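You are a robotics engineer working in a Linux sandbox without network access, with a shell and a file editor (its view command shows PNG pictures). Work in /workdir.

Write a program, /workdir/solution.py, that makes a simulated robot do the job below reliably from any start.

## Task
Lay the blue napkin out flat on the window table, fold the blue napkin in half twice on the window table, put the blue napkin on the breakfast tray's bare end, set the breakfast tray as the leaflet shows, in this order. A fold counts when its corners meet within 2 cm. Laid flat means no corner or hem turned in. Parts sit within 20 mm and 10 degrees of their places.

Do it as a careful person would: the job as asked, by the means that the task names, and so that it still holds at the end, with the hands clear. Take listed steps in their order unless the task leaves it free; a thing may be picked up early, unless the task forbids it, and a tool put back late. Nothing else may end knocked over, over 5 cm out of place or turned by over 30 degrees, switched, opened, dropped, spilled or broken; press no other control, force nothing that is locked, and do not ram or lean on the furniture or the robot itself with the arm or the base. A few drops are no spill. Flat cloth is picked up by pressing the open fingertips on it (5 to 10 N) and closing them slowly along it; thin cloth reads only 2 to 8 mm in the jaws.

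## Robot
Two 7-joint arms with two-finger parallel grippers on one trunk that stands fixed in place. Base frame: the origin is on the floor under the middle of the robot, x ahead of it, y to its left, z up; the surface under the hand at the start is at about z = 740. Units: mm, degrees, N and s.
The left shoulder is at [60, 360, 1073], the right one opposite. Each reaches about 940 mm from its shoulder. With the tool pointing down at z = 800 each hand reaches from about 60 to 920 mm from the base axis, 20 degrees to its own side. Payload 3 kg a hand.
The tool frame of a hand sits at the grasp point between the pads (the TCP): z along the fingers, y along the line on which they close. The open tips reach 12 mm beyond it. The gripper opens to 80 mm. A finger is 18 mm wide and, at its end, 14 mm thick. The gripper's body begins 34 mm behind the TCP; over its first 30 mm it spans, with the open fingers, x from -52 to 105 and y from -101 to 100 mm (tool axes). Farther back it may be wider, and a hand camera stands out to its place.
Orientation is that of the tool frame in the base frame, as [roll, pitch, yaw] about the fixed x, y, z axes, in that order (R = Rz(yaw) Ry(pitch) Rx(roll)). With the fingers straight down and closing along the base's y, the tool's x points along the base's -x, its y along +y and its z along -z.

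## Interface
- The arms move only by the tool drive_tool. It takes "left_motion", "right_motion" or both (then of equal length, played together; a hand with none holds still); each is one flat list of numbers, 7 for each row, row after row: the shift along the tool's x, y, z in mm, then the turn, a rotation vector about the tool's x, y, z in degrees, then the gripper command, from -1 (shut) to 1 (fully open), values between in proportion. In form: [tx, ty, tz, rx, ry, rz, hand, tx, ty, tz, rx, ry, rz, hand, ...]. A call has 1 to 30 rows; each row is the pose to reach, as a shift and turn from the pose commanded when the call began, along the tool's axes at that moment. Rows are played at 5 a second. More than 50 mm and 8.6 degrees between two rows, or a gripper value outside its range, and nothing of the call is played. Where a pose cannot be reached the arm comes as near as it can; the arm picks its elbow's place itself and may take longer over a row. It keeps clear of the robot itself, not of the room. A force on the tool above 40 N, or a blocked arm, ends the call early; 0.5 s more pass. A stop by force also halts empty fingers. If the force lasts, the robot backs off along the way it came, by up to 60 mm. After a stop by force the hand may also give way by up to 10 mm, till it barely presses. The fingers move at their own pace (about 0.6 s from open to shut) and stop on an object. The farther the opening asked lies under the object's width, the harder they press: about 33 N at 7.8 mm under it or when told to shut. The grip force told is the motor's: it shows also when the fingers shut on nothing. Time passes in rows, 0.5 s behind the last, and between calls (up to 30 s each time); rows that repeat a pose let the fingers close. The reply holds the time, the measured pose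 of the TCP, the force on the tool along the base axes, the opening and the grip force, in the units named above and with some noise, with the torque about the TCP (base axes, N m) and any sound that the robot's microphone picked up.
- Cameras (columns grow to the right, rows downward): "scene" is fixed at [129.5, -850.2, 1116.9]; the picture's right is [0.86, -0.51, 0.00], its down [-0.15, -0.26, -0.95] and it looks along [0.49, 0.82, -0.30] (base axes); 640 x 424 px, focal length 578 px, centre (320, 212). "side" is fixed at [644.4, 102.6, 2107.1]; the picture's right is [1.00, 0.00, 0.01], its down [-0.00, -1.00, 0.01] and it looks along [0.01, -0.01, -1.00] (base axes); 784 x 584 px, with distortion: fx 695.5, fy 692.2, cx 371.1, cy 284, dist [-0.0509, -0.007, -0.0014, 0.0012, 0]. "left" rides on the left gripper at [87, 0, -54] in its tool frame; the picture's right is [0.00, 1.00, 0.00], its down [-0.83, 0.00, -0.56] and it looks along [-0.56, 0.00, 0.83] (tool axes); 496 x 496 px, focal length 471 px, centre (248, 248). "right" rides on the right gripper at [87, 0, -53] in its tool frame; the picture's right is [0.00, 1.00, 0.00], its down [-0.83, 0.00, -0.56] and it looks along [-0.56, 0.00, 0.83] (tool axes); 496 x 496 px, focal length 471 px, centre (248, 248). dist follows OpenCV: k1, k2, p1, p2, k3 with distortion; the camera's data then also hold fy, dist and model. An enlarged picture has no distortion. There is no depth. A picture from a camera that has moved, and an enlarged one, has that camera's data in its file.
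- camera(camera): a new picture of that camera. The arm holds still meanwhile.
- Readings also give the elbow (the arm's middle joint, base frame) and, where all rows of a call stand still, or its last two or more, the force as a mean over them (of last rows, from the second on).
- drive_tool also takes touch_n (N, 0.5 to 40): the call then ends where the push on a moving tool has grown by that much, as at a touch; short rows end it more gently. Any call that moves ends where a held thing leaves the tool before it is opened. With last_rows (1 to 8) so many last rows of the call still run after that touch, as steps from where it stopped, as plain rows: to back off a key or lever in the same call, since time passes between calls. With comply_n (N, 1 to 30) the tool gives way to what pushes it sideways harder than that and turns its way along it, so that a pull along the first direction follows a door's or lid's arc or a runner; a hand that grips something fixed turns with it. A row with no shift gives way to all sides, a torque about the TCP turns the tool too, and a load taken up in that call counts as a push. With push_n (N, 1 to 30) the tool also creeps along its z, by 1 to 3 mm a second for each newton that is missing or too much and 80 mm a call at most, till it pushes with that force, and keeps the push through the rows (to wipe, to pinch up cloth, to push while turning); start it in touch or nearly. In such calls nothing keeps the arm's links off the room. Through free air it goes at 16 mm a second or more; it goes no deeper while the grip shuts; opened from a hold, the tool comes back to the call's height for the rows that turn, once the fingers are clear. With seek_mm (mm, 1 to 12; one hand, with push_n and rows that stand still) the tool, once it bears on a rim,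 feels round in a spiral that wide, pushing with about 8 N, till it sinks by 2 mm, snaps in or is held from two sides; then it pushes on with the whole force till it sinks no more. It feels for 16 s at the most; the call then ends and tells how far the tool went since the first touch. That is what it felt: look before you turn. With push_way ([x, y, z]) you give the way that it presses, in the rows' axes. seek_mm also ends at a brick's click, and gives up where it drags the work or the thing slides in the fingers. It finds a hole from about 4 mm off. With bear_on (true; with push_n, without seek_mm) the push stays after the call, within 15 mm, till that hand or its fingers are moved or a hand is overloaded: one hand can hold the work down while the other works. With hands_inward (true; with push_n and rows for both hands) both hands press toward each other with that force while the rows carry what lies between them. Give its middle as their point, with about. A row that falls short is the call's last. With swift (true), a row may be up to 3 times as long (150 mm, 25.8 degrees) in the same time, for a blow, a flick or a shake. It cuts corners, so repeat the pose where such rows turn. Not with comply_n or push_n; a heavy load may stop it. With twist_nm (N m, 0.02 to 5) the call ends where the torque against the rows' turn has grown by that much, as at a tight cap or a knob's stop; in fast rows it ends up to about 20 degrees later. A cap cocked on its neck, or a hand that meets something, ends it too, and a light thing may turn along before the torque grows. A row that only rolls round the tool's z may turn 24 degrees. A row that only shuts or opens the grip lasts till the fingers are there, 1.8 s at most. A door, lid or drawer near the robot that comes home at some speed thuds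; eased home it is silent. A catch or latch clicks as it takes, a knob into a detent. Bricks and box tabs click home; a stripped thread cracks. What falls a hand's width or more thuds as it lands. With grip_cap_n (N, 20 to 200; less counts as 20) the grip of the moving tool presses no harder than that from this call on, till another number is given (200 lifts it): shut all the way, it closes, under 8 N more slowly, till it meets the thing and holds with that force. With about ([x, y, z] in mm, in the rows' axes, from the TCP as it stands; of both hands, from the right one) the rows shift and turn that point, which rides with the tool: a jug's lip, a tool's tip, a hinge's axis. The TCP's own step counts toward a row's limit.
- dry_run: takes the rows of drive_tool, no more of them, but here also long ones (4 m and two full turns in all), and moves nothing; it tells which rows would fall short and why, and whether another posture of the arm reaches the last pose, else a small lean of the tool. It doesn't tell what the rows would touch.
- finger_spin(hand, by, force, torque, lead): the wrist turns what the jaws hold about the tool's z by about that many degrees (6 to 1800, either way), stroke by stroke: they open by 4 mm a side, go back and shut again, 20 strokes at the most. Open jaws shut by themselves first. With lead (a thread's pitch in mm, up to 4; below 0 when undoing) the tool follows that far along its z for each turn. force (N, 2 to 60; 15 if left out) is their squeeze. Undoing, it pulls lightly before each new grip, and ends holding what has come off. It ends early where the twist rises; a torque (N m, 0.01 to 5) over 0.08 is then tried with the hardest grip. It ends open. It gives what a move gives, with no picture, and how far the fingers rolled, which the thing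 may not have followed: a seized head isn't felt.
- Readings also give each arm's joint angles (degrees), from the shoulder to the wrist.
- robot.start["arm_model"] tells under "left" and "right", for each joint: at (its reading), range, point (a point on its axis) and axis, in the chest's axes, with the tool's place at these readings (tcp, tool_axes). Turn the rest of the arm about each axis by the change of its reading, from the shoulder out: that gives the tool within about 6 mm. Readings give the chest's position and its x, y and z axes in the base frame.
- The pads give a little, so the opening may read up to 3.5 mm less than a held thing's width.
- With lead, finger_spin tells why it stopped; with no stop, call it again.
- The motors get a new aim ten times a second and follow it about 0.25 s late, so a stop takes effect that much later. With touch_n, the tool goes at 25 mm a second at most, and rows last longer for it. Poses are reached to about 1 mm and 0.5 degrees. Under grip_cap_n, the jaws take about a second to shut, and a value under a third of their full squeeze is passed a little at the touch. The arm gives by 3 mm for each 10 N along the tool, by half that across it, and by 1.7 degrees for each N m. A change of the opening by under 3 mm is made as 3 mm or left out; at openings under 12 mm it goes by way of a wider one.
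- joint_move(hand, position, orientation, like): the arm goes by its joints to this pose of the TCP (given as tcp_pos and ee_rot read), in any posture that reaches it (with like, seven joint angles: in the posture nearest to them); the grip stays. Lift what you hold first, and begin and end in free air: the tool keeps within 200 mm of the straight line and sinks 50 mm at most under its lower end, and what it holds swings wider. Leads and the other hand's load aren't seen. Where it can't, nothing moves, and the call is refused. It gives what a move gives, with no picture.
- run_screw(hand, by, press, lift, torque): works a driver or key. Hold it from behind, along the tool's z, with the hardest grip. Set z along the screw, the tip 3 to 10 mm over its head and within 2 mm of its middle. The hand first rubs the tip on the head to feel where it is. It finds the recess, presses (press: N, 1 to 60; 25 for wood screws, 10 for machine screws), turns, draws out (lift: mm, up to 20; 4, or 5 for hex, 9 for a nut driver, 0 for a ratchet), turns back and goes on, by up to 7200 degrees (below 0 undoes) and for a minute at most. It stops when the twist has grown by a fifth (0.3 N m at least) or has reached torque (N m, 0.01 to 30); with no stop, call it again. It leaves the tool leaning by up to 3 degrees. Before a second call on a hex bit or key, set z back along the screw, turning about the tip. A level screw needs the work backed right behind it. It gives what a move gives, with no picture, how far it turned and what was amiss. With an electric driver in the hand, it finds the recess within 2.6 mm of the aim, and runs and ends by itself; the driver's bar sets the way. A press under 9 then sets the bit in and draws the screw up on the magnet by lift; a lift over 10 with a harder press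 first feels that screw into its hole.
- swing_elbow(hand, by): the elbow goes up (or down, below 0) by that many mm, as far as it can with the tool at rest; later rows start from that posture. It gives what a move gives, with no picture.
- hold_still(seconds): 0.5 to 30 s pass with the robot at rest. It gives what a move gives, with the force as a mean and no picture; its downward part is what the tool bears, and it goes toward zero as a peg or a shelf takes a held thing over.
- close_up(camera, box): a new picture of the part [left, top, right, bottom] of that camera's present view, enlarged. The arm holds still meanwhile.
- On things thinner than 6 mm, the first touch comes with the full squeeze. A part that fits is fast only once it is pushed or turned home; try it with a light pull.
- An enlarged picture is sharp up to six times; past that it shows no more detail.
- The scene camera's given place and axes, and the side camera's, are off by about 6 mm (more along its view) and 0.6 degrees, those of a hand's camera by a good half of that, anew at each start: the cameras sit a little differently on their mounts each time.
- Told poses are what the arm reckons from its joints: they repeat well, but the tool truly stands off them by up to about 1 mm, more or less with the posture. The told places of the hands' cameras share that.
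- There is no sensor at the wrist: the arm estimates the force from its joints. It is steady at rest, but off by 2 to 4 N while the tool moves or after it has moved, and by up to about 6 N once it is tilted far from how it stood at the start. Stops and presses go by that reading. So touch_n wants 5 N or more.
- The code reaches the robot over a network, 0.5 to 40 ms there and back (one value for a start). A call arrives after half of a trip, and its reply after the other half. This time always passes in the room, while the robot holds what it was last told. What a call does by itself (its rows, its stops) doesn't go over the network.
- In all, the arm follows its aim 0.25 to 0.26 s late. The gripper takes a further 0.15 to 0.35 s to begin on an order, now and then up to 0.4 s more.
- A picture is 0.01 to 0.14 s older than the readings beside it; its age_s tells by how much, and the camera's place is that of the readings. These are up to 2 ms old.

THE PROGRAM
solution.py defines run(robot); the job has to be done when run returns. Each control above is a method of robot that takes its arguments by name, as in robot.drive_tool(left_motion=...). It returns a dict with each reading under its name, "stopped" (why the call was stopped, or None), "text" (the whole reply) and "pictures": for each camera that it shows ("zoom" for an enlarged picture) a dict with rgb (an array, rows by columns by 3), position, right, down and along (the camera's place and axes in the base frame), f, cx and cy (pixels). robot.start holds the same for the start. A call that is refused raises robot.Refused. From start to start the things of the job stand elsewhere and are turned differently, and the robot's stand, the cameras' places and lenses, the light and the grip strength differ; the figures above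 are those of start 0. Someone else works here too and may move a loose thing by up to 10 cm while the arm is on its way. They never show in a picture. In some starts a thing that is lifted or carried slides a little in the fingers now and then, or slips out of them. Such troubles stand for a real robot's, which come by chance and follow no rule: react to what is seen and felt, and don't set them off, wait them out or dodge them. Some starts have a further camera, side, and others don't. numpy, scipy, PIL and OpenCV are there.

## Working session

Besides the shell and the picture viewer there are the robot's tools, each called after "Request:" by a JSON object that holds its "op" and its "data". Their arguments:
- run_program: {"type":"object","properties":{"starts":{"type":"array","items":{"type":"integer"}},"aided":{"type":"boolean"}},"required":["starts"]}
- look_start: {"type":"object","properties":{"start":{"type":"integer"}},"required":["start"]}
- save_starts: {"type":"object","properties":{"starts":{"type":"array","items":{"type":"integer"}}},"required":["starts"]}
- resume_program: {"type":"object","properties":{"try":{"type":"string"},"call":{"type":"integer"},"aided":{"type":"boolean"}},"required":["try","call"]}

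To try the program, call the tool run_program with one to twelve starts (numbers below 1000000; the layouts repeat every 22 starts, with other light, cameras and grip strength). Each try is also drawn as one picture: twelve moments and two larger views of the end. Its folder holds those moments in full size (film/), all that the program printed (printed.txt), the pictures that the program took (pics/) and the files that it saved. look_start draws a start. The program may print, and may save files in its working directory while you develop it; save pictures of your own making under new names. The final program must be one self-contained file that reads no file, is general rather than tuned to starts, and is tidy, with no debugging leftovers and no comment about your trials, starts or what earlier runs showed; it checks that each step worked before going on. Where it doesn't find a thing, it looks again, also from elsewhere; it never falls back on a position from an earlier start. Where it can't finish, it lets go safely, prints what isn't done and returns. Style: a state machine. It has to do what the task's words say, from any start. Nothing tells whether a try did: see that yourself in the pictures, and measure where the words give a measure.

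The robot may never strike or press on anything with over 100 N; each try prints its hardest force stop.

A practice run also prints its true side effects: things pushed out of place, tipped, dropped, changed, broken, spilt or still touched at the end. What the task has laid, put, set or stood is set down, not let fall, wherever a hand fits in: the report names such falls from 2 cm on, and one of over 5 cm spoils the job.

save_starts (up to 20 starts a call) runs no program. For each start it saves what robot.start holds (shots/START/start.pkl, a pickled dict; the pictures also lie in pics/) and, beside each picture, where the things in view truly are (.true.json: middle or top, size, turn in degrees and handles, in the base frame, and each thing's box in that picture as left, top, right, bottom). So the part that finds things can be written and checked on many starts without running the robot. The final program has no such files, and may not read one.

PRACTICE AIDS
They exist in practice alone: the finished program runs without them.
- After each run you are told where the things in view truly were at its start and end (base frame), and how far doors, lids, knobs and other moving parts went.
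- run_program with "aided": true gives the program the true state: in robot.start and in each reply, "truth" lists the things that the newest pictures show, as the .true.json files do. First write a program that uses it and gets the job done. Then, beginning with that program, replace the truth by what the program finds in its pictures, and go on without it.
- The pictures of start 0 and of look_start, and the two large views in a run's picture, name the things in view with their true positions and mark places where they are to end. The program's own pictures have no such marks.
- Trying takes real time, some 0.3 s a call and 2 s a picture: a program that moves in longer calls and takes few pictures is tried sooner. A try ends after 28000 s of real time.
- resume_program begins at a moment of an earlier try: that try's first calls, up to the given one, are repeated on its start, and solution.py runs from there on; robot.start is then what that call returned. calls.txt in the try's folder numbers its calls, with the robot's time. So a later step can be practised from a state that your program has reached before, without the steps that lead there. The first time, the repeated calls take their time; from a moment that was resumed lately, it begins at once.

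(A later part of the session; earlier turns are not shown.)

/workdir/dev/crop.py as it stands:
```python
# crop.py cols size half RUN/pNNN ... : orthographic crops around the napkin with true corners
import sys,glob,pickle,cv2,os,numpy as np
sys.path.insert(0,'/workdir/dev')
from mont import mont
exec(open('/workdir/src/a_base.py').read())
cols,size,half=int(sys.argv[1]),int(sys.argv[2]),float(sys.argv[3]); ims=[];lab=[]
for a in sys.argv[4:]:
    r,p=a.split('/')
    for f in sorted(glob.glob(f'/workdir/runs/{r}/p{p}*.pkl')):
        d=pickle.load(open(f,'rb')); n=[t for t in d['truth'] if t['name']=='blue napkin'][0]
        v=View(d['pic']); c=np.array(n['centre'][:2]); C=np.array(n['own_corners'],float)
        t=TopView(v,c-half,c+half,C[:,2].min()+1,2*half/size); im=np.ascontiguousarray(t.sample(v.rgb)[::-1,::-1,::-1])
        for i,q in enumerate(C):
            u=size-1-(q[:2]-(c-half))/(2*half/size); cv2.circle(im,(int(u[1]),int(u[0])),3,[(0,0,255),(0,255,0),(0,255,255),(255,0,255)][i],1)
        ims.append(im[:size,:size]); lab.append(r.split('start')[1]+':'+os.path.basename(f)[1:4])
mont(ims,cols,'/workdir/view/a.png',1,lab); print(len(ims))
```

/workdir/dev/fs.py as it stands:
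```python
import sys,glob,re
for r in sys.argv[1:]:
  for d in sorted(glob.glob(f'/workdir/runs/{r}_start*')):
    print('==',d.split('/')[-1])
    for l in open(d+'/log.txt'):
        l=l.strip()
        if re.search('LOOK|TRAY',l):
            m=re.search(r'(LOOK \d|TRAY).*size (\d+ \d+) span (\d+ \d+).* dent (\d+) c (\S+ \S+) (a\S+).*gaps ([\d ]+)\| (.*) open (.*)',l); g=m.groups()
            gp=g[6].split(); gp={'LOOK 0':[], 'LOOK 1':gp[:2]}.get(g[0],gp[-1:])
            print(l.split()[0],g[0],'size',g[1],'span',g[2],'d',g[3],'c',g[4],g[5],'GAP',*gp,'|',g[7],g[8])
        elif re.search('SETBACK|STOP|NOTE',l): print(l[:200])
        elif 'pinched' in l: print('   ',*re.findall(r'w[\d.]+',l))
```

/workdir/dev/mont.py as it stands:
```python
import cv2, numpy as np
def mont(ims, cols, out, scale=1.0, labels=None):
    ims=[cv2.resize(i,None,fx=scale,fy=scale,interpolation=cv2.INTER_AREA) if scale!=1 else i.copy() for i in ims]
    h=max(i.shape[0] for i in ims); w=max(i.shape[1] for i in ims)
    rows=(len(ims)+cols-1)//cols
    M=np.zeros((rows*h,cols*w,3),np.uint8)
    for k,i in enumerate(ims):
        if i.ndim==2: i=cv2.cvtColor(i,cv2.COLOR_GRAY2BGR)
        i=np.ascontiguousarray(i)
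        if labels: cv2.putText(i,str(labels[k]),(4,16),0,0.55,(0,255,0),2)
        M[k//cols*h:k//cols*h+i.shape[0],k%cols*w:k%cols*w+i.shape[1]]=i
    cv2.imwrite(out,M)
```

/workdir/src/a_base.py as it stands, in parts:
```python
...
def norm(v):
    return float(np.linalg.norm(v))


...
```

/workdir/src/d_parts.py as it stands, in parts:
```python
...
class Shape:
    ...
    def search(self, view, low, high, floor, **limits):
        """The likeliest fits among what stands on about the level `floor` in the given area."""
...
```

```bash
cd /workdir; python dev/fs.py 024 | head -150
```

```text
== 024_start12
#12 LOOK 0 size 139 140 span 196 182 d 13 c 759 71 a-12 GAP | 742 99 741, 833 126 750, 690 36 741, 637 81 745 0.19
    w3.0 w79.9
#28 LOOK 0 size 177 140 span 218 176 d 16 c 803 149 a32 GAP | 709 183 749, 759 39 743, 801 154 751, 839 117 742 0.25
    w1.9 w79.9
    w1.9 w2.2
    w1.9 w1.9
#64 LOOK 0 size 273 325 span 290 330 d 5 c 656 59 a0 GAP | 540 -67 747, 511 158 747, 795 219 741, 788 -110 741 0.84
#71 LOOK 0 size 329 326 span 340 330 d 31 c 701 60 a0 GAP | 563 -96 741, 595 159 741, 869 222 741, 866 -106 741 0.96
#80 LOOK 0 size 319 330 span 333 333 d 9 c 693 78 a0 GAP | 551 -86 741, 522 237 755, 856 239 741, 849 -94 741 0.97
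    w2.2 w2.2
#96 LOOK 0 size 252 327 span 279 333 d 15 c 640 47 a-6 GAP | 521 -86 641, 512 225 678, 784 194 741, 741 -136 741 0.76
#103 LOOK 0 size 329 328 span 336 334 d 7 c 702 62 a-0 GAP | 533 -103 741, 538 222 742, 870 220 741, 864 -108 741 0.99
    w2.2 w5.5
#114 LOOK 1 size 168 335 span 176 345 d 11 c 700 65 a-0 GAP 20 23 | 632 -109 741, 632 221 743, 628 240 741, 612 -97 741 0.51
#121 LOOK 1 size 333 165 span 344 170 d 11 c 704 60 a-5 GAP 20 24 | 868 -20 741, 546 0 743, 526 -2 741, 855 -40 741 0.5
    w3.0 w3.0
#132 LOOK 2 size 165 168 span 171 173 d 7 c 672 66 a0 GAP 22 | 584 -6 742, 606 -8 746, 584 -8 745, 593 -23 742 0.26
    w3.3 w79.9
#143 TRAY size 163 168 span 175 174 d 12 c 681 376 a0 GAP 23 | 594 303 749, 616 305 753, 594 303 752, 600 289 749 0.24
#150 TRAY size 167 169 span 176 174 d 10 c 676 377 a0 GAP 23 | 586 302 749, 608 305 753, 585 303 752, 592 289 750 0.25
== 024_start13
#12 LOOK 0 size 122 154 span 167 192 d 11 c 758 132 a6 GAP | 712 177 741, 801 240 742, 715 94 754, 677 50 750 0.2
    w3.2 w80.1
#28 LOOK 0 size 247 149 span 269 189 d 30 c 775 261 a5 GAP | 637 331 741, 728 153 741, 852 228 741, 826 171 742 0.32
    w3.4 w80.1
#44 LOOK 0 size 206 123 span 249 162 d 18 c 802 255 a0 GAP | 675 283 746, 725 174 741, 851 268 740, 822 173 741 0.25
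    w2.4 w80.1
#60 LOOK 0 size 131 184 span 194 243 d 14 c 796 245 a-32 GAP | 832 277 741, 832 272 760, 757 133 742, 686 142 750 0.27
    w2.4 w80.1
    w2.4 w2.0
    w2.4 w2.2
#97 LOOK 0 size 263 326 span 279 334 d 7 c 643 148 a-3 GAP | 518 11 665, 761 -22 741, 786 306 743, 474 288 710 0.79
#104 LOOK 0 size 328 325 span 337 334 d 38 c 698 156 a0 GAP | 539 -2 741, 862 -5 741, 865 322 742, 598 248 745 0.95
#113 LOOK 0 size 326 329 span 336 338 d 6 c 700 159 a0 GAP | 537 -3 741, 861 -5 741, 866 323 742, 536 329 741 0.98
    w2.4 w2.2
#124 LOOK 1 size 169 332 span 178 341 d 13 c 700 157 a2 GAP 11 21 | 633 -6 742, 634 -17 741, 611 318 741, 630 326 743 0.51
#131 LOOK 1 size 298 163 span 322 183 d 14 c 684 152 a-9 GAP 11 21 | 794 44 742, 804 39 741, 535 81 741, 529 101 743 0.47
    w2.6 w79.7
#147 LOOK 0 size 253 125 span 316 178 d 22 c 769 255 a-4 GAP | 935 231 746, 857 304 742, 666 179 741, 661 194 743 0.33
== 024_start14
#12 LOOK 0 size 150 135 span 176 155 d 13 c 785 53 a13 GAP | 782 84 741, 830 149 749, 733 0 752, 704 -36 749 0.17
    w3.0 w80.0
#28 LOOK 0 size 204 114 span 240 154 d 14 c 782 149 a16 GAP | 661 175 741, 712 75 741, 837 109 748, 823 70 741 0.23
    w3.5 w80.0
#44 LOOK 0 size 226 124 span 274 170 d 20 c 762 164 a-4 GAP | 773 94 742, 817 166 743, 608 121 741, 681 129 741 0.29
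    w0.0 w80.0
#49 80s SETBACK the pinch has missed the napkin L[650 166 773|-41] w0.0 fz-1 R[470 -268 1119|0] w80.0 fz-1
#51 LOOK 0 size 212 126 span 271 170 d 22 c 769 164 a-3 GAP | 773 95 741, 818 165 742, 618 130 741, 681 130 742 0.29
    w1.9 w80.0
#67 LOOK 0 size 194 174 span 259 200 d 38 c 759 143 a0 GAP | 680 45 742, 794 37 741, 846 108 763, 746 104 741 0.33
    w3.2 w80.0
#83 LOOK 0 size 135 153 span 191 233 d 38 c 791 158 a-28 GAP | 847 99 741, 792 149 747, 682 42 741, 674 135 748 0.25
    w0.0 w80.0
#88 152s SETBACK the pinch has missed the napkin L[734 76 774|-55] w0.0 fz-2 R[470 -267 1120|0] w80.0 fz-1
#90 LOOK 0 size 107 166 span 183 244 d 17 c 774 165 a-37 GAP | 846 98 741, 793 149 747, 685 42 741, 675 137 748 0.25
    w1.9 w80.0
#117 LOOK 0 size 260 114 span 327 149 d 36 c 724 160 a-2 GAP | 530 120 741, 658 147 741, 808 84 741, 844 127 741 0.3
    w0.0 w80.0
#122 225s SETBACK the pinch has missed the napkin L[591 140 775|-72] w0.0 fz-1 R[472 -267 1120|0] w80.0 fz-1
#124 LOOK 0 size 259 113 span 313 150 d 33 c 725 161 a-1 GAP | 544 120 741, 658 147 741, 808 84 741, 844 127 741 0.3
    w7.4 w80.0
#151 LOOK 0 size 237 121 span 341 179 d 27 c 736 154 a14 GAP | 824 103 741, 769 44 741, 527 89 741, 641 191 741 0.35
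== 024_start15
#12 LOOK 0 size 136 153 span 178 190 d 16 c 802 126 a-5 GAP | 804 164 741, 862 207 746, 741 88 757, 693 63 757 0.2
    w2.8 w80.0
#28 LOOK 0 size 211 116 span 242 156 d 18 c 820 252 a15 GAP | 686 276 741, 744 197 741, 837 205 758, 826 161 742 0.23
    w2.4 w80.0
#44 LOOK 0 size 190 126 span 228 145 d 31 c 818 246 a33 GAP | 769 272 754, 838 264 749, 691 233 741, 757 209 741 0.21
    w1.6 w80.0
#60 LOOK 0 size 237 133 span 259 147 d 35 c 775 242 a8 GAP | 651 242 746, 661 254 773, 849 178 742, 812 216 741 0.27
    w2.4 w80.0
#76 LOOK 0 size 245 168 span 270 187 d 37 c 769 252 a-15 GAP | 786 221 742, 759 244 763, 617 209 748, 752 235 741 0.35
    w2.0 w80.0
#103 LOOK 0 size 247 106 span 341 162 d 34 c 739 251 a15 GAP | 543 194 741, 711 263 741, 814 195 742, 657 256 752 0.3
    w2.0 w80.0
    w2.0 w2.4
#134 276s SETBACK no place on the napkin's rim can be pinched L[828 336 850|8] w2.0 fz-2 R[538 130 1099|-0] w80.0 fz-2
#141 LOOK 0 size 151 262 span 202 319 d 19 c 816 147 a-2 GAP | 831 181 749, 888 138 741, 818 -30 752, 693 112 741 0.39
== 024_start16
#12 LOOK 0 size 139 147 span 184 178 d 19 c 764 137 a8 GAP | 763 183 741, 830 225 742, 713 99 755, 647 91 752 0.21
    w3.2 w80.0
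#28 LOOK 0 size 189 142 span 223 167 d 22 c 784 251 a24 GAP | 688 298 753, 728 146 741, 784 261 748, 832 182 741 0.26
    w1.7 w80.0
    w1.7 w2.0
    w1.7 w2.0
#65 LOOK 0 size 270 326 span 277 333 d 4 c 653 182 a-1 GAP | 513 24 672, 503 345 684, 792 344 741, 782 15 752 0.84
#74 LOOK 0 size 331 328 span 339 334 d 5 c 699 177 a-1 GAP | 526 13 741, 535 345 741, 870 338 741, 859 13 752 0.99
    w2.0 w2.3
#85 LOOK 1 size 164 331 span 174 338 d 7 c 705 176 a3 GAP 10 14 | 630 7 748, 629 340 741, 616 336 741, 632 0 741 0.51
#92 LOOK 1 size 330 164 span 335 172 d 8 c 704 175 a-3 GAP 10 13 | 861 86 748, 532 115 741, 535 102 741, 868 86 741 0.51
    w2.9 w3.2
#103 LOOK 2 size 174 166 span 180 169 d 9 c 671 171 a1 GAP 32 | 590 92 741, 599 95 743, 602 84 741, 577 101 752 0.27
    w2.9 w80.0
#114 TRAY size 169 161 span 179 169 d 5 c 663 479 a1 GAP 38 | 566 399 764, 601 396 751, 600 390 750, 576 398 757 0.27
== 024_start17
#12 LOOK 0 size 141 136 span 170 149 d 21 c 728 184 a25 GAP | 720 205 741, 766 282 751, 693 138 753, 658 84 757 0.18
    w4.1 w79.9
#28 LOOK 0 size 189 129 span 231 161 d 19 c 824 255 a-9 GAP | 693 286 741, 773 182 741, 836 208 747, 817 153 752 0.23
    w2.6 w79.9
#44 LOOK 0 size 184 160 span 234 178 d 24 c 797 248 a41 GAP | 762 269 753, 781 257 753, 661 233 741, 743 207 743 0.26
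    w2.2 w79.9
#60 LOOK 0 size 170 202 span 213 248 d 23 c 744 256 a-44 GAP | 707 121 757, 609 229 742, 846 266 741, 795 287 770 0.34
    w2.2 w79.9
    w2.2 w9.6
    w2.2 w2.2
#96 LOOK 0 size 279 327 span 288 333 d 6 c 653 163 a0 GAP | 796 328 743, 489 316 696, 512 7 688, 793 -3 741 0.85
#103 LOOK 0 size 330 327 span 336 335 d 7 c 699 161 a1 GAP | 867 327 743, 531 321 741, 541 -5 741, 868 -1 741 0.99
    w10.8 w2.2
#114 LOOK 1 size 166 330 span 170 338 d 13 c 696 162 a0 GAP 5 15 | 609 324 741, 624 326 741, 629 -5 744, 628 -10 745 0.5
#121 LOOK 1 size 326 162 span 334 166 d 9 c 703 159 a-3 GAP 6 15 | 536 82 741, 536 97 741, 858 78 744, 863 75 745 0.5
    w2.6 w6.0
#132 LOOK 2 size 176 161 span 188 174 d 10 c 667 166 a-4 GAP 32 | 596 79 741, 600 92 744, 590 92 741, 571 99 741 0.27
    w2.9 w79.7
#143 TRAY size 173 151 span 187 158 d 11 c 658 475 a3 GAP 39 | 593 392 749, 608 398 751, 576 394 748, 569 398 755 0.25
#150 TRAY size 181 153 span 191 158 d 14 c 662 477 a0 GAP 41 | 598 396 748, 614 401 750, 581 399 748, 573 403 748 0.26
== 024_start18
#12 LOOK 0 size 116 160 span 162 228 d 13 c 722 32 a-9 GAP | 698 82 742, 768 139 759, 676 -24 741, 629 -14 741 0.22
    w3.0 w80.0
#28 LOOK 0 size 253 144 span 297 171 d 26 c 754 142 a-3 GAP | 733 92 741, 822 109 782, 811 127 741, 592 77 741 0.33
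    w2.3 w80.0
    w2.3 w2.3
    w2.3 w2.0
#65 LOOK 0 size 271 326 span 293 331 d 5 c 659 72 a0 GAP | 512 -91 689, 792 -89 741, 794 235 743, 494 177 732 0.84
#72 LOOK 0 size 330 326 span 340 332 d 27 c 697 61 a-1 GAP | 530 -102 748, 862 -101 741, 866 221 743, 580 165 744 0.97
#81 LOOK 0 size 329 328 span 338 336 d 6 c 697 63 a-1 GAP | 529 -103 743, 860 -100 741, 867 221 743, 533 232 741 0.99
    w2.4 w2.2
#92 LOOK 1 size 168 329 span 184 352 d 10 c 695 60 a4 GAP 34 37 | 621 -105 742, 651 -118 753, 598 207 741, 628 229 741 0.51
#99 LOOK 1 size 307 167 span 334 187 d 16 c 689 57 a-9 GAP 29 36 | 791 -64 742, 813 -48 753, 546 -18 741, 528 13 741 0.47
    w2.9 w5.0
#110 LOOK 2 size 177 170 span 207 196 d 25 c 666 59 a3 GAP 106 | 579 2 741, 551 24 741, 631 -46 741, 612 -24 741 0.3
    w2.2 w79.8
    w2.2 w2.6
    w2.2 w2.2
#157 LOOK 0 size 248 327 span 269 331 d 14 c 638 42 a-3 GAP | 773 198 741, 746 -127 752, 503 -104 650, 499 207 671 0.75
#164 LOOK 0 size 332 328 span 340 334 d 6 c 698 64 a0 GAP | 867 225 741, 859 -96 752, 534 -105 741, 540 222 756 0.98
    w2.2 w2.3
#175 LOOK 1 size 153 327 span 163 338 d 8 c 695 57 a1 GAP 7 18 | 620 225 742, 629 -112 741, 631 -114 747, 626 215 756 0.49
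#182 LOOK 1 size 300 153 span 323 170 d 13 c 691 54 a-10 GAP 7 18 | 531 -3 742, 810 -54 741, 813 -52 747, 541 3 756 0.47
== 024_start19
#12 LOOK 0 size 130 158 span 173 197 d 17 c 772 21 a1 GAP | 738 65 741, 835 109 744, 734 -38 741, 662 -30 741 0.21
    w2.0 w80.0
    w2.0 w2.2
    w2.0 w2.0
#53 LOOK 0 size 268 301 span 281 317 d 20 c 654 70 a2 GAP | 515 -67 677, 472 152 720, 755 192 741, 786 -83 741 0.75
#60 LOOK 0 size 332 322 span 340 328 d 17 c 705 68 a-3 GAP | 524 -86 741, 544 236 741, 859 183 741, 859 -104 741 0.96
    w2.1 w79.8
#87 LOOK 0 size 272 103 span 356 156 d 26 c 733 171 a15 GAP | 807 128 741, 739 147 741, 527 132 741, 775 88 741 0.31
    w2.0 w79.8
#103 LOOK 0 size 207 120 span 292 172 d 29 c 771 152 a18 GAP | 625 147 741, 673 220 741, 824 98 742, 715 191 753 0.29
```

```bash
cd /workdir; python dev/crop.py 4 400 200 024_start12/114 024_start13/124 024_start16/085 024_start17/114 024_start12/121 024_start13/131 024_start16/092 024_start17/121 024_start18/092 024_start18/099 024_start18/175 024_start18/182; python dev/fs.py 024 | grep -A40 "start2[012]" | grep -v "LOOK 0 size [12]" | grep -v "^    w" | head -50
```

```text
12
== 024_start20
#72 LOOK 0 size 330 325 span 338 333 d 6 c 698 -39 a0 GAP | 536 -203 742, 532 123 741, 867 122 741, 867 -199 745 0.99
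#83 LOOK 1 size 164 328 span 174 334 d 8 c 697 -36 a0 GAP 5 11 | 630 -201 743, 629 128 742, 618 131 741, 627 -204 741 0.5
#91 LOOK 1 size 327 164 span 336 169 d 8 c 698 -38 a-6 GAP 6 11 | 851 -126 744, 531 -92 742, 528 -103 741, 853 -131 741 0.5
#102 LOOK 2 size 160 165 span 166 169 d 4 c 672 -35 a-3 GAP 11 | 599 -112 741, 597 -109 745, 594 -117 744, 589 -110 745 0.26
#113 TRAY size 162 164 span 176 170 d 6 c 663 272 a2 GAP 28 | 578 204 750, 604 194 750, 599 185 748, 586 194 754 0.25
== 024_start21
#56 LOOK 0 size 328 325 span 335 331 d 8 c 703 107 a1 GAP | 537 -49 744, 539 267 750, 867 272 741, 868 -55 741 0.97
#67 LOOK 1 size 172 328 span 183 335 d 10 c 700 116 a0 GAP 21 21 | 638 -47 745, 636 274 752, 621 285 743, 620 -47 756 0.51
#74 LOOK 1 size 315 168 span 334 176 d 13 c 697 104 a-8 GAP 21 21 | 830 18 745, 542 53 752, 530 39 743, 825 1 756 0.48
#85 LOOK 2 size 176 172 span 190 188 d 14 c 676 115 a0 GAP 47 | 596 58 741, 624 30 752, 613 18 745, 580 43 741 0.29
#96 TRAY size 179 165 span 189 173 d 11 c 663 423 a-1 GAP 51 | 569 369 755, 612 348 759, 587 340 753, 562 355 764 0.27
== 024_start22
#74 LOOK 0 size 330 327 span 339 334 d 26 c 703 97 a1 GAP | 867 267 741, 532 258 741, 538 -70 741, 813 -11 741 0.97
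#118 LOOK 0 size 333 328 span 342 334 d 9 c 694 124 a0 GAP | 527 -38 742, 528 285 741, 862 288 744, 858 -34 752 0.99
#129 LOOK 1 size 163 335 span 175 348 d 9 c 703 117 a-1 GAP 16 28 | 632 -55 741, 619 269 742, 629 295 741, 623 -42 741 0.5
#136 LOOK 1 size 336 162 span 346 168 d 8 c 703 111 a-1 GAP 16 28 | 869 35 742, 552 34 742, 526 45 741, 855 27 741 0.5
#147 LOOK 2 size 166 161 span 177 166 d 7 c 672 125 a-6 GAP 33 | 573 70 742, 599 49 744, 579 59 742, 580 55 741 0.26
#158 TRAY size 174 163 span 182 166 d 8 c 661 421 a0 GAP 47 | 567 345 765, 612 338 752, 586 346 750, 574 341 752 0.26
#165 TRAY size 185 162 span 191 167 d 10 c 667 422 a0 GAP 53 | 569 347 752, 622 340 752, 597 348 750, 584 342 749 0.27
== 024_start25
#38 68s   STOP stopped in row 10 (right hand): the held thing left the tool; the commanded pose is now the measured one L[774 221 991|36] w1.6 fz-0 R[672 -12 990|118] w0.0 fz1
#38 68s SETBACK the napkin has slipped out L[774 221 991|36] w1.6 fz-0 R[672 -12 990|118] w0.0 fz1
#110 LOOK 0 size 309 331 span 319 346 d 12 c 705 61 a3 GAP | 558 -119 741, 865 -86 741, 839 234 741, 537 204 742 0.9
#134 LOOK 0 size 329 328 span 340 334 d 11 c 703 55 a1 GAP | 536 -119 745, 859 -105 741, 868 218 744, 534 207 744 0.98
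```

View /workdir/view/a.png

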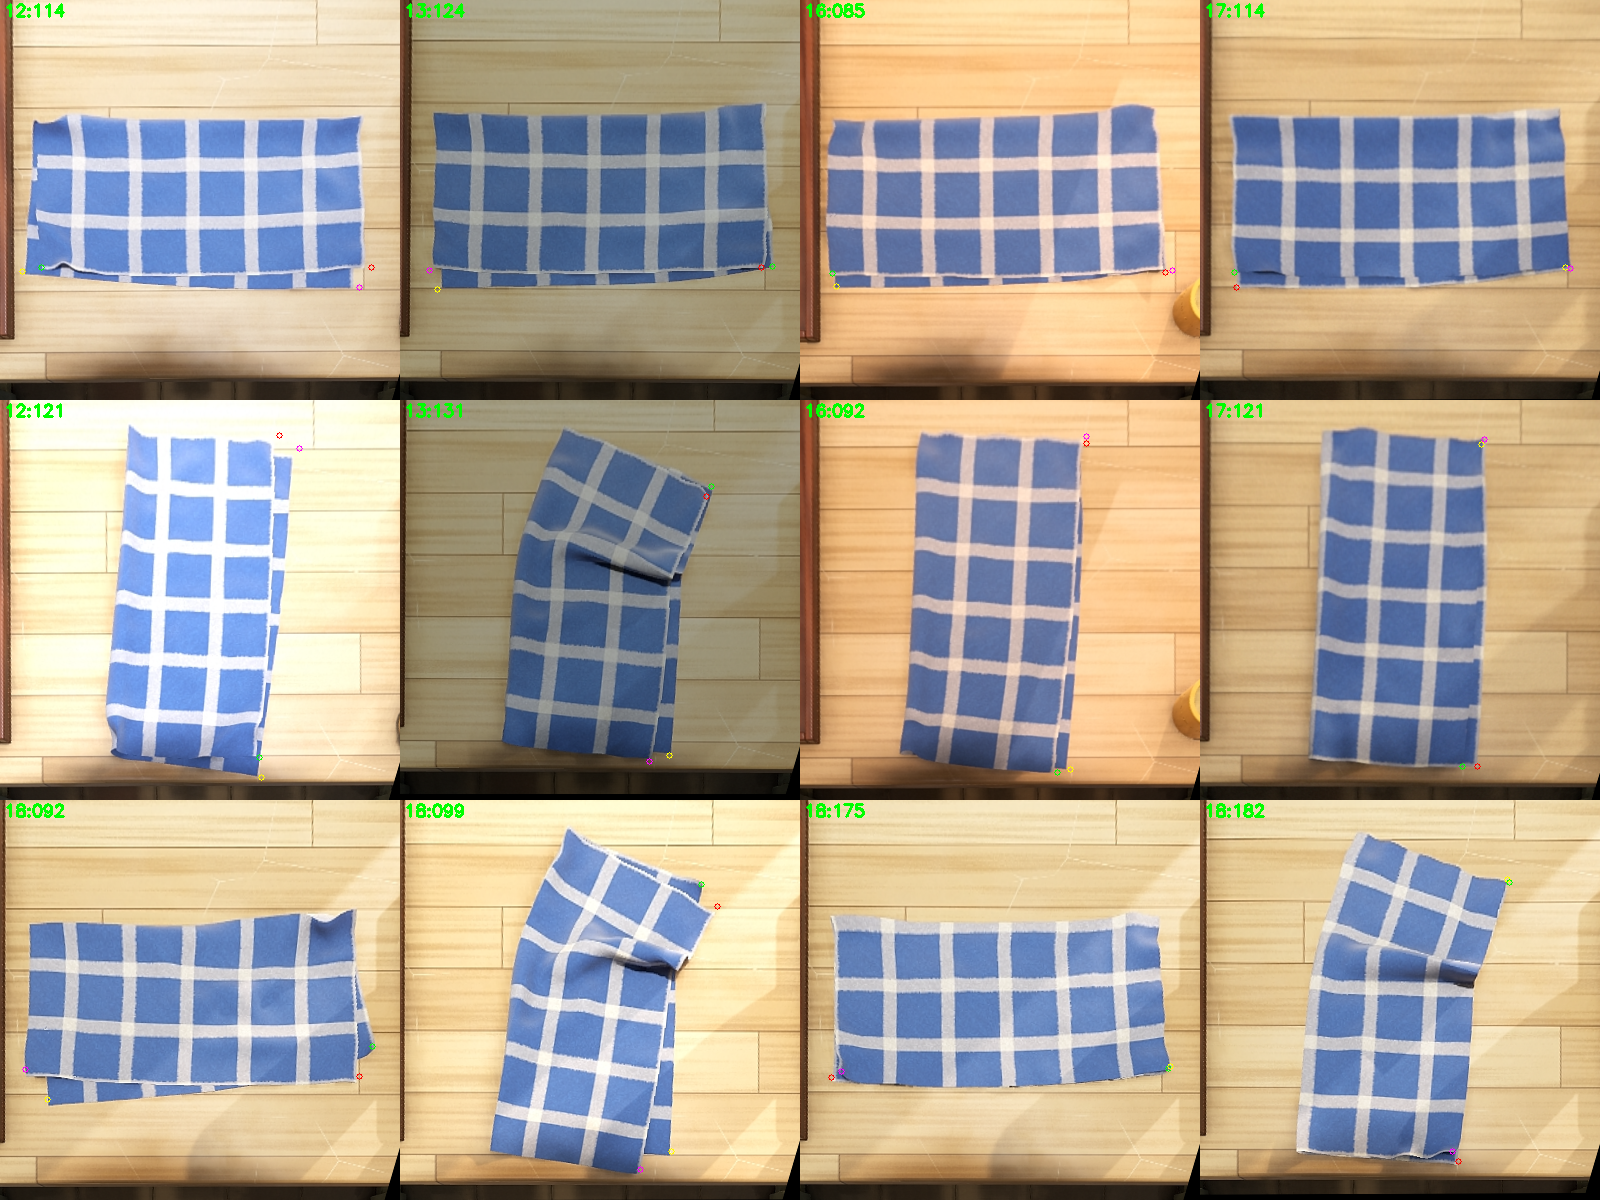

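```bash
cd /workdir; cat > dev/fb.py <<'E'
import sys,glob,re,numpy as np
def C(l):
    s=l.split('| ')[-1].split(' open')[0]; return np.array([[float(v) for v in q.split()] for q in s.split(',')])
for r in sys.argv[1:]:
  for d in sorted(glob.glob(f'/workdir/runs/{r}_start*')):
    try: L=open(d+'/log.txt').read().split('\n')
    except: continue
    for i,l in enumerate(L):
        if ' middles ' in l and '|' in l:
            p=next((m for m in L[i:] if 'pinched' in m),None); q=next((m for m in L[i:] if 'LOOK' in m or 'TRAY' in m),None)
            if not p or not q or 'SETBACK' in ' '.join(L[i:L.index(q)]): continue
            c=C(l); e=C(q); H=[np.array([float(v) for v in re.search(h+r'\[([-\d ]+)\|',p).group(1).split()]) for h in 'LR']
            w=re.findall(r'w([\d.]+)',p); one=min(np.linalg.norm(c[a]-c[b]) for a in range(4) for b in range(a))>100
            o=np.argsort(c[:,0]); near,far=o[:2],o[2:]
            if one:
                out=[]
                for h,s in zip(H,(1,-1)):
                    n=near[np.argmax(c[near,1]*s)]; f=far[np.argmax(c[far,1]*s)]; m=(c[n]+c[f])/2
                    out.append(f"off {h[0]-m[0]:+.0f} in {s*(m[1]-h[1]):.0f} len {c[f,0]-c[n,0]:.0f} -> dx {e[n,0]-e[f,0]:+.0f} dy {e[f,1]-e[n,1]:+.0f} (flat dy {c[f,1]-c[n,1]:+.0f})")
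                print(d.split('/')[-1],'F1',' || '.join(out),w,re.search(r'size (\d+ \d+)',q).group(1))
            else:
                m=c.mean(0); ax=c[far].mean(0)-c[near].mean(0); ax/=np.linalg.norm(ax)
                print(d.split('/')[-1],'   F2',f"offL {(H[0]-m)@ax:+.0f} offR {(H[1]-m)@ax:+.0f} a {np.degrees(np.arctan2(ax[1],ax[0])):.0f} -> dx {e[near,0].mean()-e[far,0].mean():+.0f} dy {e[far,1].mean()-e[near,1].mean():+.0f}", 'pairs before',[np.round(c[k[0]]-c[k[1]]).astype(int)[:2].tolist() for k in (near,far)],'after',[np.round(e[k[0]]-e[k[1]]).astype(int)[:2].tolist() for k in (near,far)],w,re.search(r'size (\d+ \d+)',q).group(1))
E
python dev/fb.py 018 019 020 021 022 023 024 | sort -k2,2 -s
```

```text
019_start1    F2 offL +1 offR -3 a 0 -> dx -26 dy -2 pairs before [[-20, -7], [-4, 5]] after [[40, -46], [29, -13]] ['2.7', '3.4'] 179 161
019_start11    F2 offL -2 offR -2 a -1 -> dx -0 dy +14 pairs before [[-2, -12], [-6, -9]] after [[-14, 4], [-15, 5]] ['3.5', '3.8'] 176 156
019_start4    F2 offL -3 offR -3 a -1 -> dx +1 dy +2 pairs before [[-5, 0], [-7, -8]] after [[-5, 2], [-5, 0]] ['2.4', '3.8'] 168 152
019_start5    F2 offL +10 offR -3 a 8 -> dx -6 dy +6 pairs before [[-9, -2], [-4, 45]] after [[-1, -8], [-18, 32]] ['3.0', '3.0'] 169 158
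019_start9    F2 offL -2 offR +1 a -3 -> dx -19 dy -10 pairs before [[-5, 3], [-5, -8]] after [[2, -6], [-8, 7]] ['2.9', '3.2'] 165 156
022_start5    F2 offL +2 offR +2 a -2 -> dx -10 dy +7 pairs before [[-2, 12], [-7, -9]] after [[-1, 3], [13, -15]] ['2.6', '3.3'] 161 164
023_start6    F2 offL -0 offR -4 a -5 -> dx -6 dy +4 pairs before [[-11, 22], [-12, -2]] after [[-16, 12], [0, 1]] ['3.7', '3.2'] 164 162
024_start12    F2 offL -8 offR -8 a -5 -> dx +6 dy -6 pairs before [[-20, -2], [-13, -20]] after [[-22, 0], [9, -17]] ['3.0', '3.0'] 165 168
024_start16    F2 offL -5 offR -5 a -4 -> dx +17 dy +7 pairs before [[-3, 13], [-7, 0]] after [[-3, 11], [13, -9]] ['2.9', '3.2'] 174 166
024_start17    F2 offL -1 offR -4 a -2 -> dx +18 dy +10 pairs before [[0, -15], [-5, 3]] after [[-4, -13], [19, -7]] ['2.6', '6.0'] 176 161
024_start18    F2 offL +1 offR -3 a -11 -> dx +56 dy +48 pairs before [[-18, 31], [-22, -16]] after [[-19, 22], [28, -22]] ['2.9', '5.0'] 177 170
024_start20    F2 offL -2 offR -7 a -5 -> dx +2 dy +2 pairs before [[-3, -11], [-2, 5]] after [[-3, -8], [10, -2]] ['3.2', '3.4'] 160 165
024_start21    F2 offL +2 offR -3 a -7 -> dx +30 dy +26 pairs before [[-12, -14], [-5, -17]] after [[-11, -12], [-16, -15]] ['3.1', '2.9'] 176 172
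024_start22    F2 offL -4 offR -6 a -2 -> dx +12 dy +8 pairs before [[-26, 11], [-14, -8]] after [[-20, 10], [7, -15]] ['3.0', '12.2'] 166 161
019_start1 F1 off -0 in 9 len 323 -> dx +4 dy +5 (flat dy -12) || off +0 in 14 len 333 -> dx +20 dy -7 (flat dy -24) ['2.3', '2.3'] 328 157
019_start11 F1 off +1 in 11 len 334 -> dx -6 dy +9 (flat dy +2) || off +2 in 6 len 329 -> dx -2 dy +12 (flat dy -1) ['2.2', '2.6'] 324 158
019_start2 F1 off +0 in 16 len 334 -> dx -7 dy +37 (flat dy +1) || off +4 in 6 len 332 -> dx -9 dy +16 (flat dy -2) ['2.1', '2.1'] 346 54
019_start4 F1 off +2 in 10 len 336 -> dx -7 dy +8 (flat dy +3) || off +4 in 10 len 325 -> dx -5 dy +0 (flat dy +2) ['2.1', '2.1'] 332 155
019_start5 F1 off -1 in 8 len 334 -> dx -4 dy -45 (flat dy -3) || off +1 in 14 len 326 -> dx +9 dy -2 (flat dy -5) ['2.0', '1.7'] 330 153
019_start9 F1 off +2 in 8 len 335 -> dx -5 dy +8 (flat dy -1) || off +4 in 6 len 327 -> dx -5 dy -3 (flat dy -2) ['2.0', '2.6'] 326 156
022_start5 F1 off +1 in 10 len 334 -> dx -12 dy +3 (flat dy -3) || off +2 in 12 len 326 -> dx -10 dy -6 (flat dy -5) ['2.0', '2.0'] 166 329
023_start6 F1 off +2 in 12 len 328 -> dx -21 dy +13 (flat dy +7) || off -4 in 8 len 329 -> dx +4 dy +13 (flat dy +19) ['2.1', '2.3'] 165 332
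024_start12 F1 off -4 in 6 len 332 -> dx +4 dy +19 (flat dy -2) || off -4 in 14 len 331 -> dx +20 dy +12 (flat dy -5) ['2.2', '5.5'] 168 335
024_start13 F1 off -4 in 14 len 330 -> dx +19 dy -8 (flat dy -6) || off -4 in 8 len 324 -> dx -1 dy -11 (flat dy -2) ['2.4', '2.2'] 169 332
024_start16 F1 off -6 in 12 len 335 -> dx +13 dy -4 (flat dy -7) || off +0 in 11 len 333 -> dx -2 dy -7 (flat dy +0) ['2.0', '2.3'] 164 331
024_start17 F1 off -7 in 11 len 336 -> dx +15 dy -2 (flat dy +6) || off -8 in 10 len 327 -> dx +1 dy -5 (flat dy +4) ['10.8', '2.2'] 166 330
024_start18 F1 off -5 in 12 len 334 -> dx +30 dy -22 (flat dy -11) || off -2 in 12 len 331 -> dx -30 dy -13 (flat dy +3) ['2.4', '2.2'] 168 329
024_start18 F1 off -10 in 4 len 327 -> dx +6 dy +10 (flat dy +3) || off -2 in 12 len 325 -> dx +2 dy +2 (flat dy +9) ['2.2', '2.3'] 153 327
024_start20 F1 off -4 in 10 len 335 -> dx +11 dy +3 (flat dy -1) || off -6 in 10 len 331 -> dx +3 dy -3 (flat dy +4) ['2.2', '2.3'] 164 328
024_start21 F1 off -7 in 12 len 328 -> dx +15 dy +11 (flat dy +5) || off -2 in 6 len 331 -> dx +18 dy +0 (flat dy -6) ['2.1', '2.1'] 172 328
024_start22 F1 off -2 in 10 len 334 -> dx -10 dy +26 (flat dy +3) || off -0 in 7 len 331 -> dx +9 dy +13 (flat dy +4) ['2.1', '2.1'] 163 335
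```

```bash
cd /workdir; ls runs | sed 's/_start.*//' | uniq -c | tr '\n' ' '; python dev/crop.py 4 400 125 024_start12/132 024_start12/143 024_start16/103 024_start16/114 024_start17/132 024_start17/143 024_start20/102 024_start20/113 024_start21/085 024_start21/096 024_start22/147 024_start22/158
```

```text
      1 003       1 004       2 005       4 006       1 007      12 008      12 009       1 010       1 011       1 012       1 013      12 014       1 015      12 016       3 017      12 018      12 019       1 020       1 021       1 022       1 023      12 024 12
```

View /workdir/view/a.png

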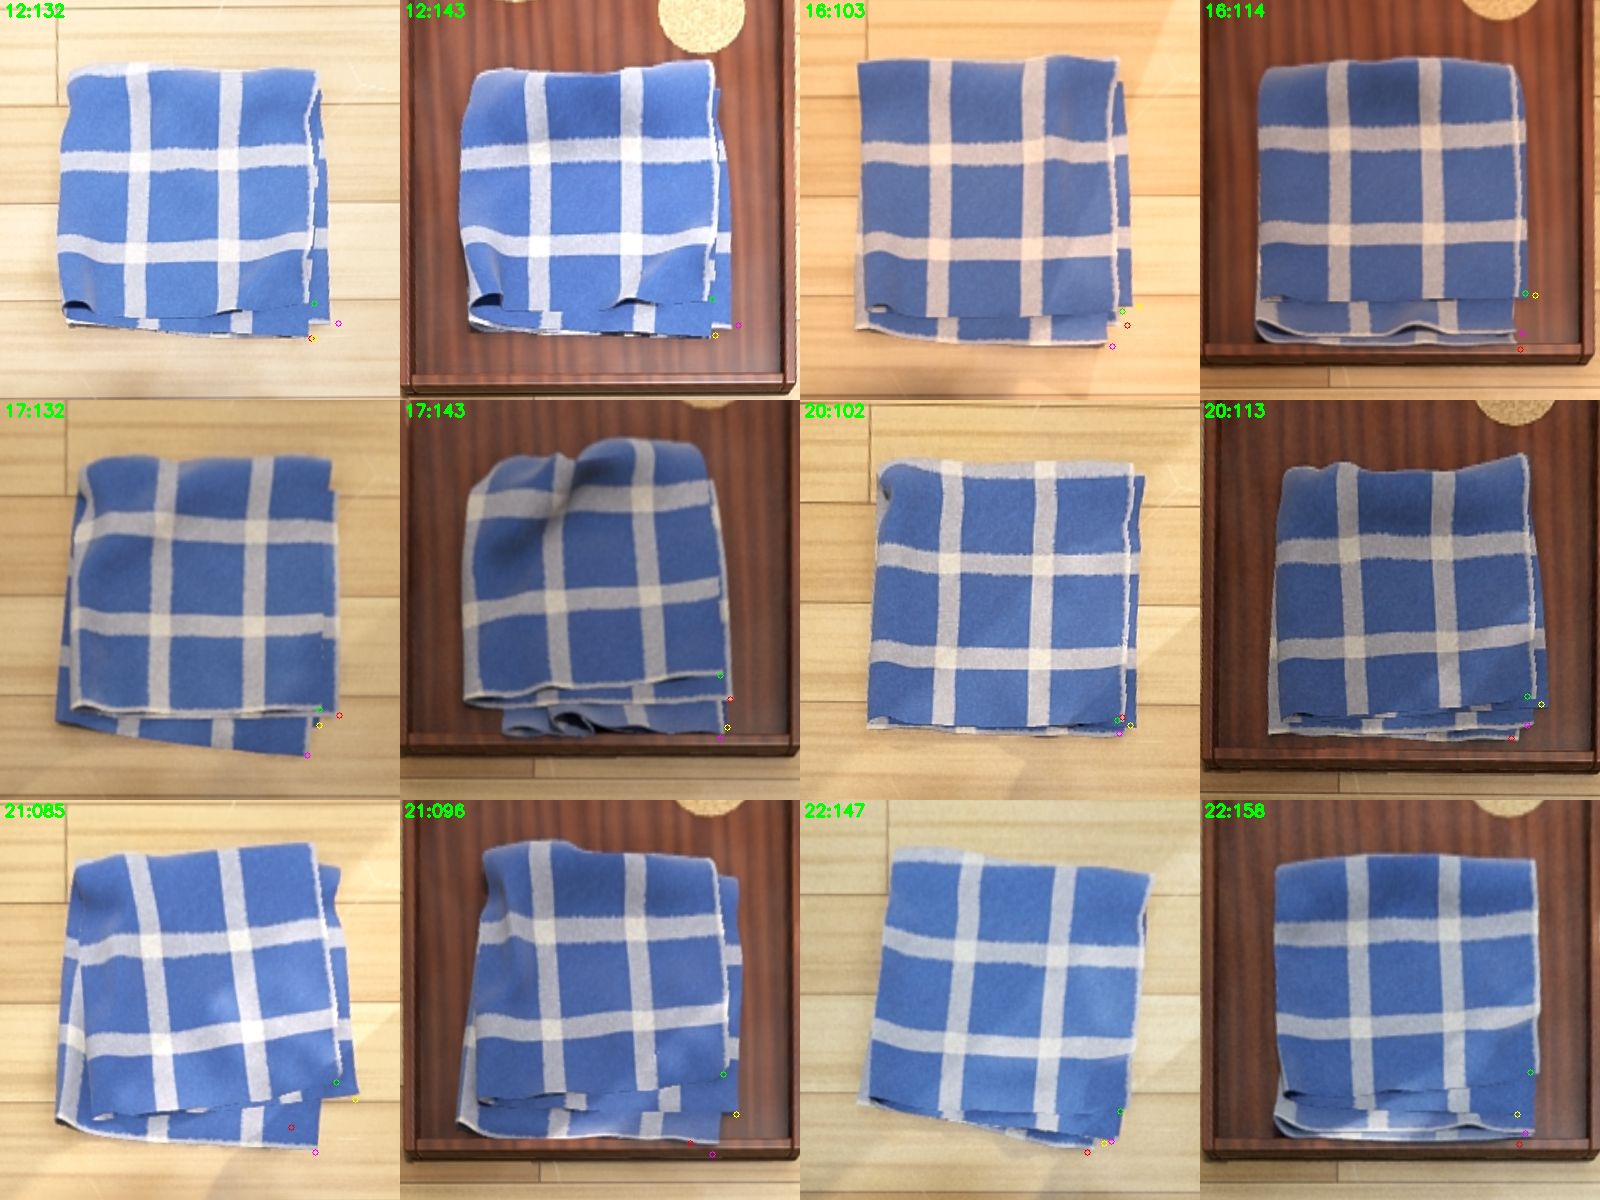

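```bash
cd /workdir; cat > dev/fc.py <<'E'
import sys,glob,re,numpy as np
def C(l):
    s=l.split('| ')[-1].split(' open')[0]; return np.array([[float(v) for v in q.split()] for q in s.split(',')])
for r in sys.argv[1:]:
  for d in sorted(glob.glob(f'/workdir/runs/{r}_start*')):
    L=open(d+'/log.txt').read().split('\n')
    for i,l in enumerate(L):
        if ' middles ' in l and '|' in l:
            c=C(l); one=min(np.linalg.norm(c[a]-c[b]) for a in range(4) for b in range(a))>100
            o=np.argsort(c[:,0]); near,far=o[:2],o[2:]
            near=near[np.argsort(-c[near,1])]; far=far[np.argsort(-c[far,1])]
            print(d.split('/')[-1],'F1' if one else 'F2', re.search(r"\[.*\]",l).group(0))
            for m in L[i+1:]:
                if '| ' in m and 'open' in m:
                    e=C(m); print('    ',m.split()[2],' '.join(re.findall(r'[LR]\[[^]]*\]',m)),'near',e[near].astype(int).tolist(),'far-near',(e[far]-e[near]).astype(int).tolist())
                if 'LOOK' in m: break
E
python dev/fc.py 024 | grep -A4 F1 | grep -v "^--"
```

```text
024_start12 F1 ['-90 0 0', '90 0 -12']
     pinched L[700 215 772|-91] R[695 -92 777|90] near [[567, 223, 742], [562, -104, 741]] far-near [[268, 14, -1], [285, 6, 0]]
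     hangs  near [[462, 221, 781], [480, -105, 780]] far-near [[-4, 18, 3], [17, 15, -18]]
     combed L[766 211 764|-90] R[765 -89 763|91] near [[632, 221, 743], [632, -109, 741]] far-near [[-4, 19, -2], [-20, 11, 0]]
     LOOK  near [[632, 221, 743], [632, -109, 741]] far-near [[-4, 19, -2], [-20, 12, 0]]
024_start13 F1 ['-90 0 0', '90 0 -12']
     pinched L[697 312 774|-90] R[695 4 775|90] near [[563, 329, 741], [562, -2, 741]] far-near [[285, -11, 1], [255, -13, 0]]
     hangs  near [[442, 319, 786], [471, 1, 781]] far-near [[36, -2, -25], [0, -13, 1]]
     combed L[765 308 765|-90] R[765 8 764|91] near [[630, 326, 743], [633, -7, 742]] far-near [[-19, -8, -2], [1, -10, -1]]
     LOOK  near [[630, 326, 743], [633, -6, 742]] far-near [[-19, -8, -2], [1, -11, -1]]
024_start16 F1 ['-91 0 0', '89 0 -4']
     pinched L[697 329 776|-90] R[693 24 773|89] near [[563, 345, 741], [557, 12, 741]] far-near [[283, -10, 0], [267, -7, 11]]
     hangs  near [[465, 340, 779], [480, 9, 777]] far-near [[21, -9, -16], [32, 6, 10]]
     combed L[765 327 764|-89] R[766 23 765|90] near [[629, 341, 741], [629, 8, 748]] far-near [[-13, -4, 0], [1, -7, -7]]
     LOOK  near [[629, 340, 741], [630, 7, 748]] far-near [[-13, -4, 0], [2, -7, -7]]
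024_start17 F1 ['-89 0 0', '91 0 -12']
     pinched L[692 313 774|-89] R[696 7 773|91] near [[554, 320, 741], [566, -8, 741]] far-near [[293, 3, 1], [262, -4, 0]]
     hangs  near [[454, 328, 779], [464, 1, 777]] far-near [[12, -2, -17], [0, 4, -7]]
     combed L[764 312 764|-90] R[764 10 765|91] near [[624, 326, 741], [631, -5, 744]] far-near [[-15, -1, 0], [-3, -5, 1]]
     LOOK  near [[624, 326, 741], [629, -5, 744]] far-near [[-15, -2, 0], [-1, -5, 1]]
024_start18 F1 ['-91 0 0', '89 0 -4']
     pinched L[695 215 775|-91] R[692 -90 775|89] near [[560, 234, 741], [549, -101, 743]] far-near [[295, -20, 1], [273, -11, -2]]
     hangs  near [[449, 224, 781], [447, -100, 767]] far-near [[41, -16, -31], [33, -15, 27]]
     combed L[764 212 763|-90] R[764 -89 764|89] near [[627, 229, 741], [621, -106, 742]] far-near [[-29, -22, 0], [30, -12, 11]]
     LOOK  near [[628, 229, 741], [621, -105, 742]] far-near [[-30, -22, 0], [30, -13, 11]]
024_start18 F1 ['-90 0 0', '90 0 -8']
     pinched L[694 219 776|-90] R[694 -89 775|90] near [[556, 218, 756], [560, -111, 741]] far-near [[287, 5, -15], [259, 6, 11]]
     hangs  near [[457, 213, 772], [458, -114, 784]] far-near [[19, 6, -10], [27, 7, -2]]
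     combed L[765 213 765|-90] R[765 -91 764|90] near [[626, 215, 756], [632, -114, 746]] far-near [[-6, 10, -14], [-3, 2, -5]]
     LOOK  near [[626, 215, 756], [631, -114, 747]] far-near [[-6, 10, -14], [-2, 2, -6]]
024_start20 F1 ['-90 0 0', '90 0 -8']
     pinched L[695 112 772|-90] R[695 -191 775|90] near [[560, 124, 741], [563, -205, 742]] far-near [[286, -5, 0], [260, -6, 3]]
     hangs  near [[459, 125, 781], [479, -201, 783]] far-near [[15, -2, -18], [33, 5, 7]]
     combed L[764 113 764|-90] R[764 -185 764|90] near [[630, 129, 742], [631, -201, 744]] far-near [[-12, 2, -1], [-3, -3, -3]]
     LOOK  near [[629, 128, 742], [630, -201, 743]] far-near [[-11, 3, -1], [-3, -3, -2]]
024_start21 F1 ['-89 0 0', '91 0 -16']
     pinched L[696 257 774|-89] R[700 -46 777|91] near [[567, 266, 750], [572, -55, 744]] far-near [[280, 8, -9], [276, -6, -3]]
     hangs  near [[451, 266, 784], [460, -42, 783]] far-near [[18, 15, -18], [-3, -1, -21]]
     combed L[766 260 765|-90] R[766 -37 765|90] near [[637, 275, 751], [638, -47, 745]] far-near [[-16, 10, -8], [-18, 0, 11]]
     LOOK  near [[636, 274, 752], [638, -47, 745]] far-near [[-15, 11, -9], [-18, 0, 11]]
024_start22 F1 ['-90 0 0', '90 0 0']
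     pinched L[693 276 775|-90] R[692 -29 774|90] near [[549, 282, 741], [557, -44, 742]] far-near [[282, 15, 3], [279, 10, 17]]
     hangs  near [[459, 267, 770], [494, -53, 781]] far-near [[1, 27, 10], [12, 22, -13]]
     combed L[768 268 764|-90] R[767 -33 764|90] near [[619, 270, 742], [632, -55, 742]] far-near [[11, 25, -1], [-9, 13, -1]]
     LOOK  near [[619, 269, 742], [632, -55, 741]] far-near [[10, 26, -1], [-9, 13, 0]]
```

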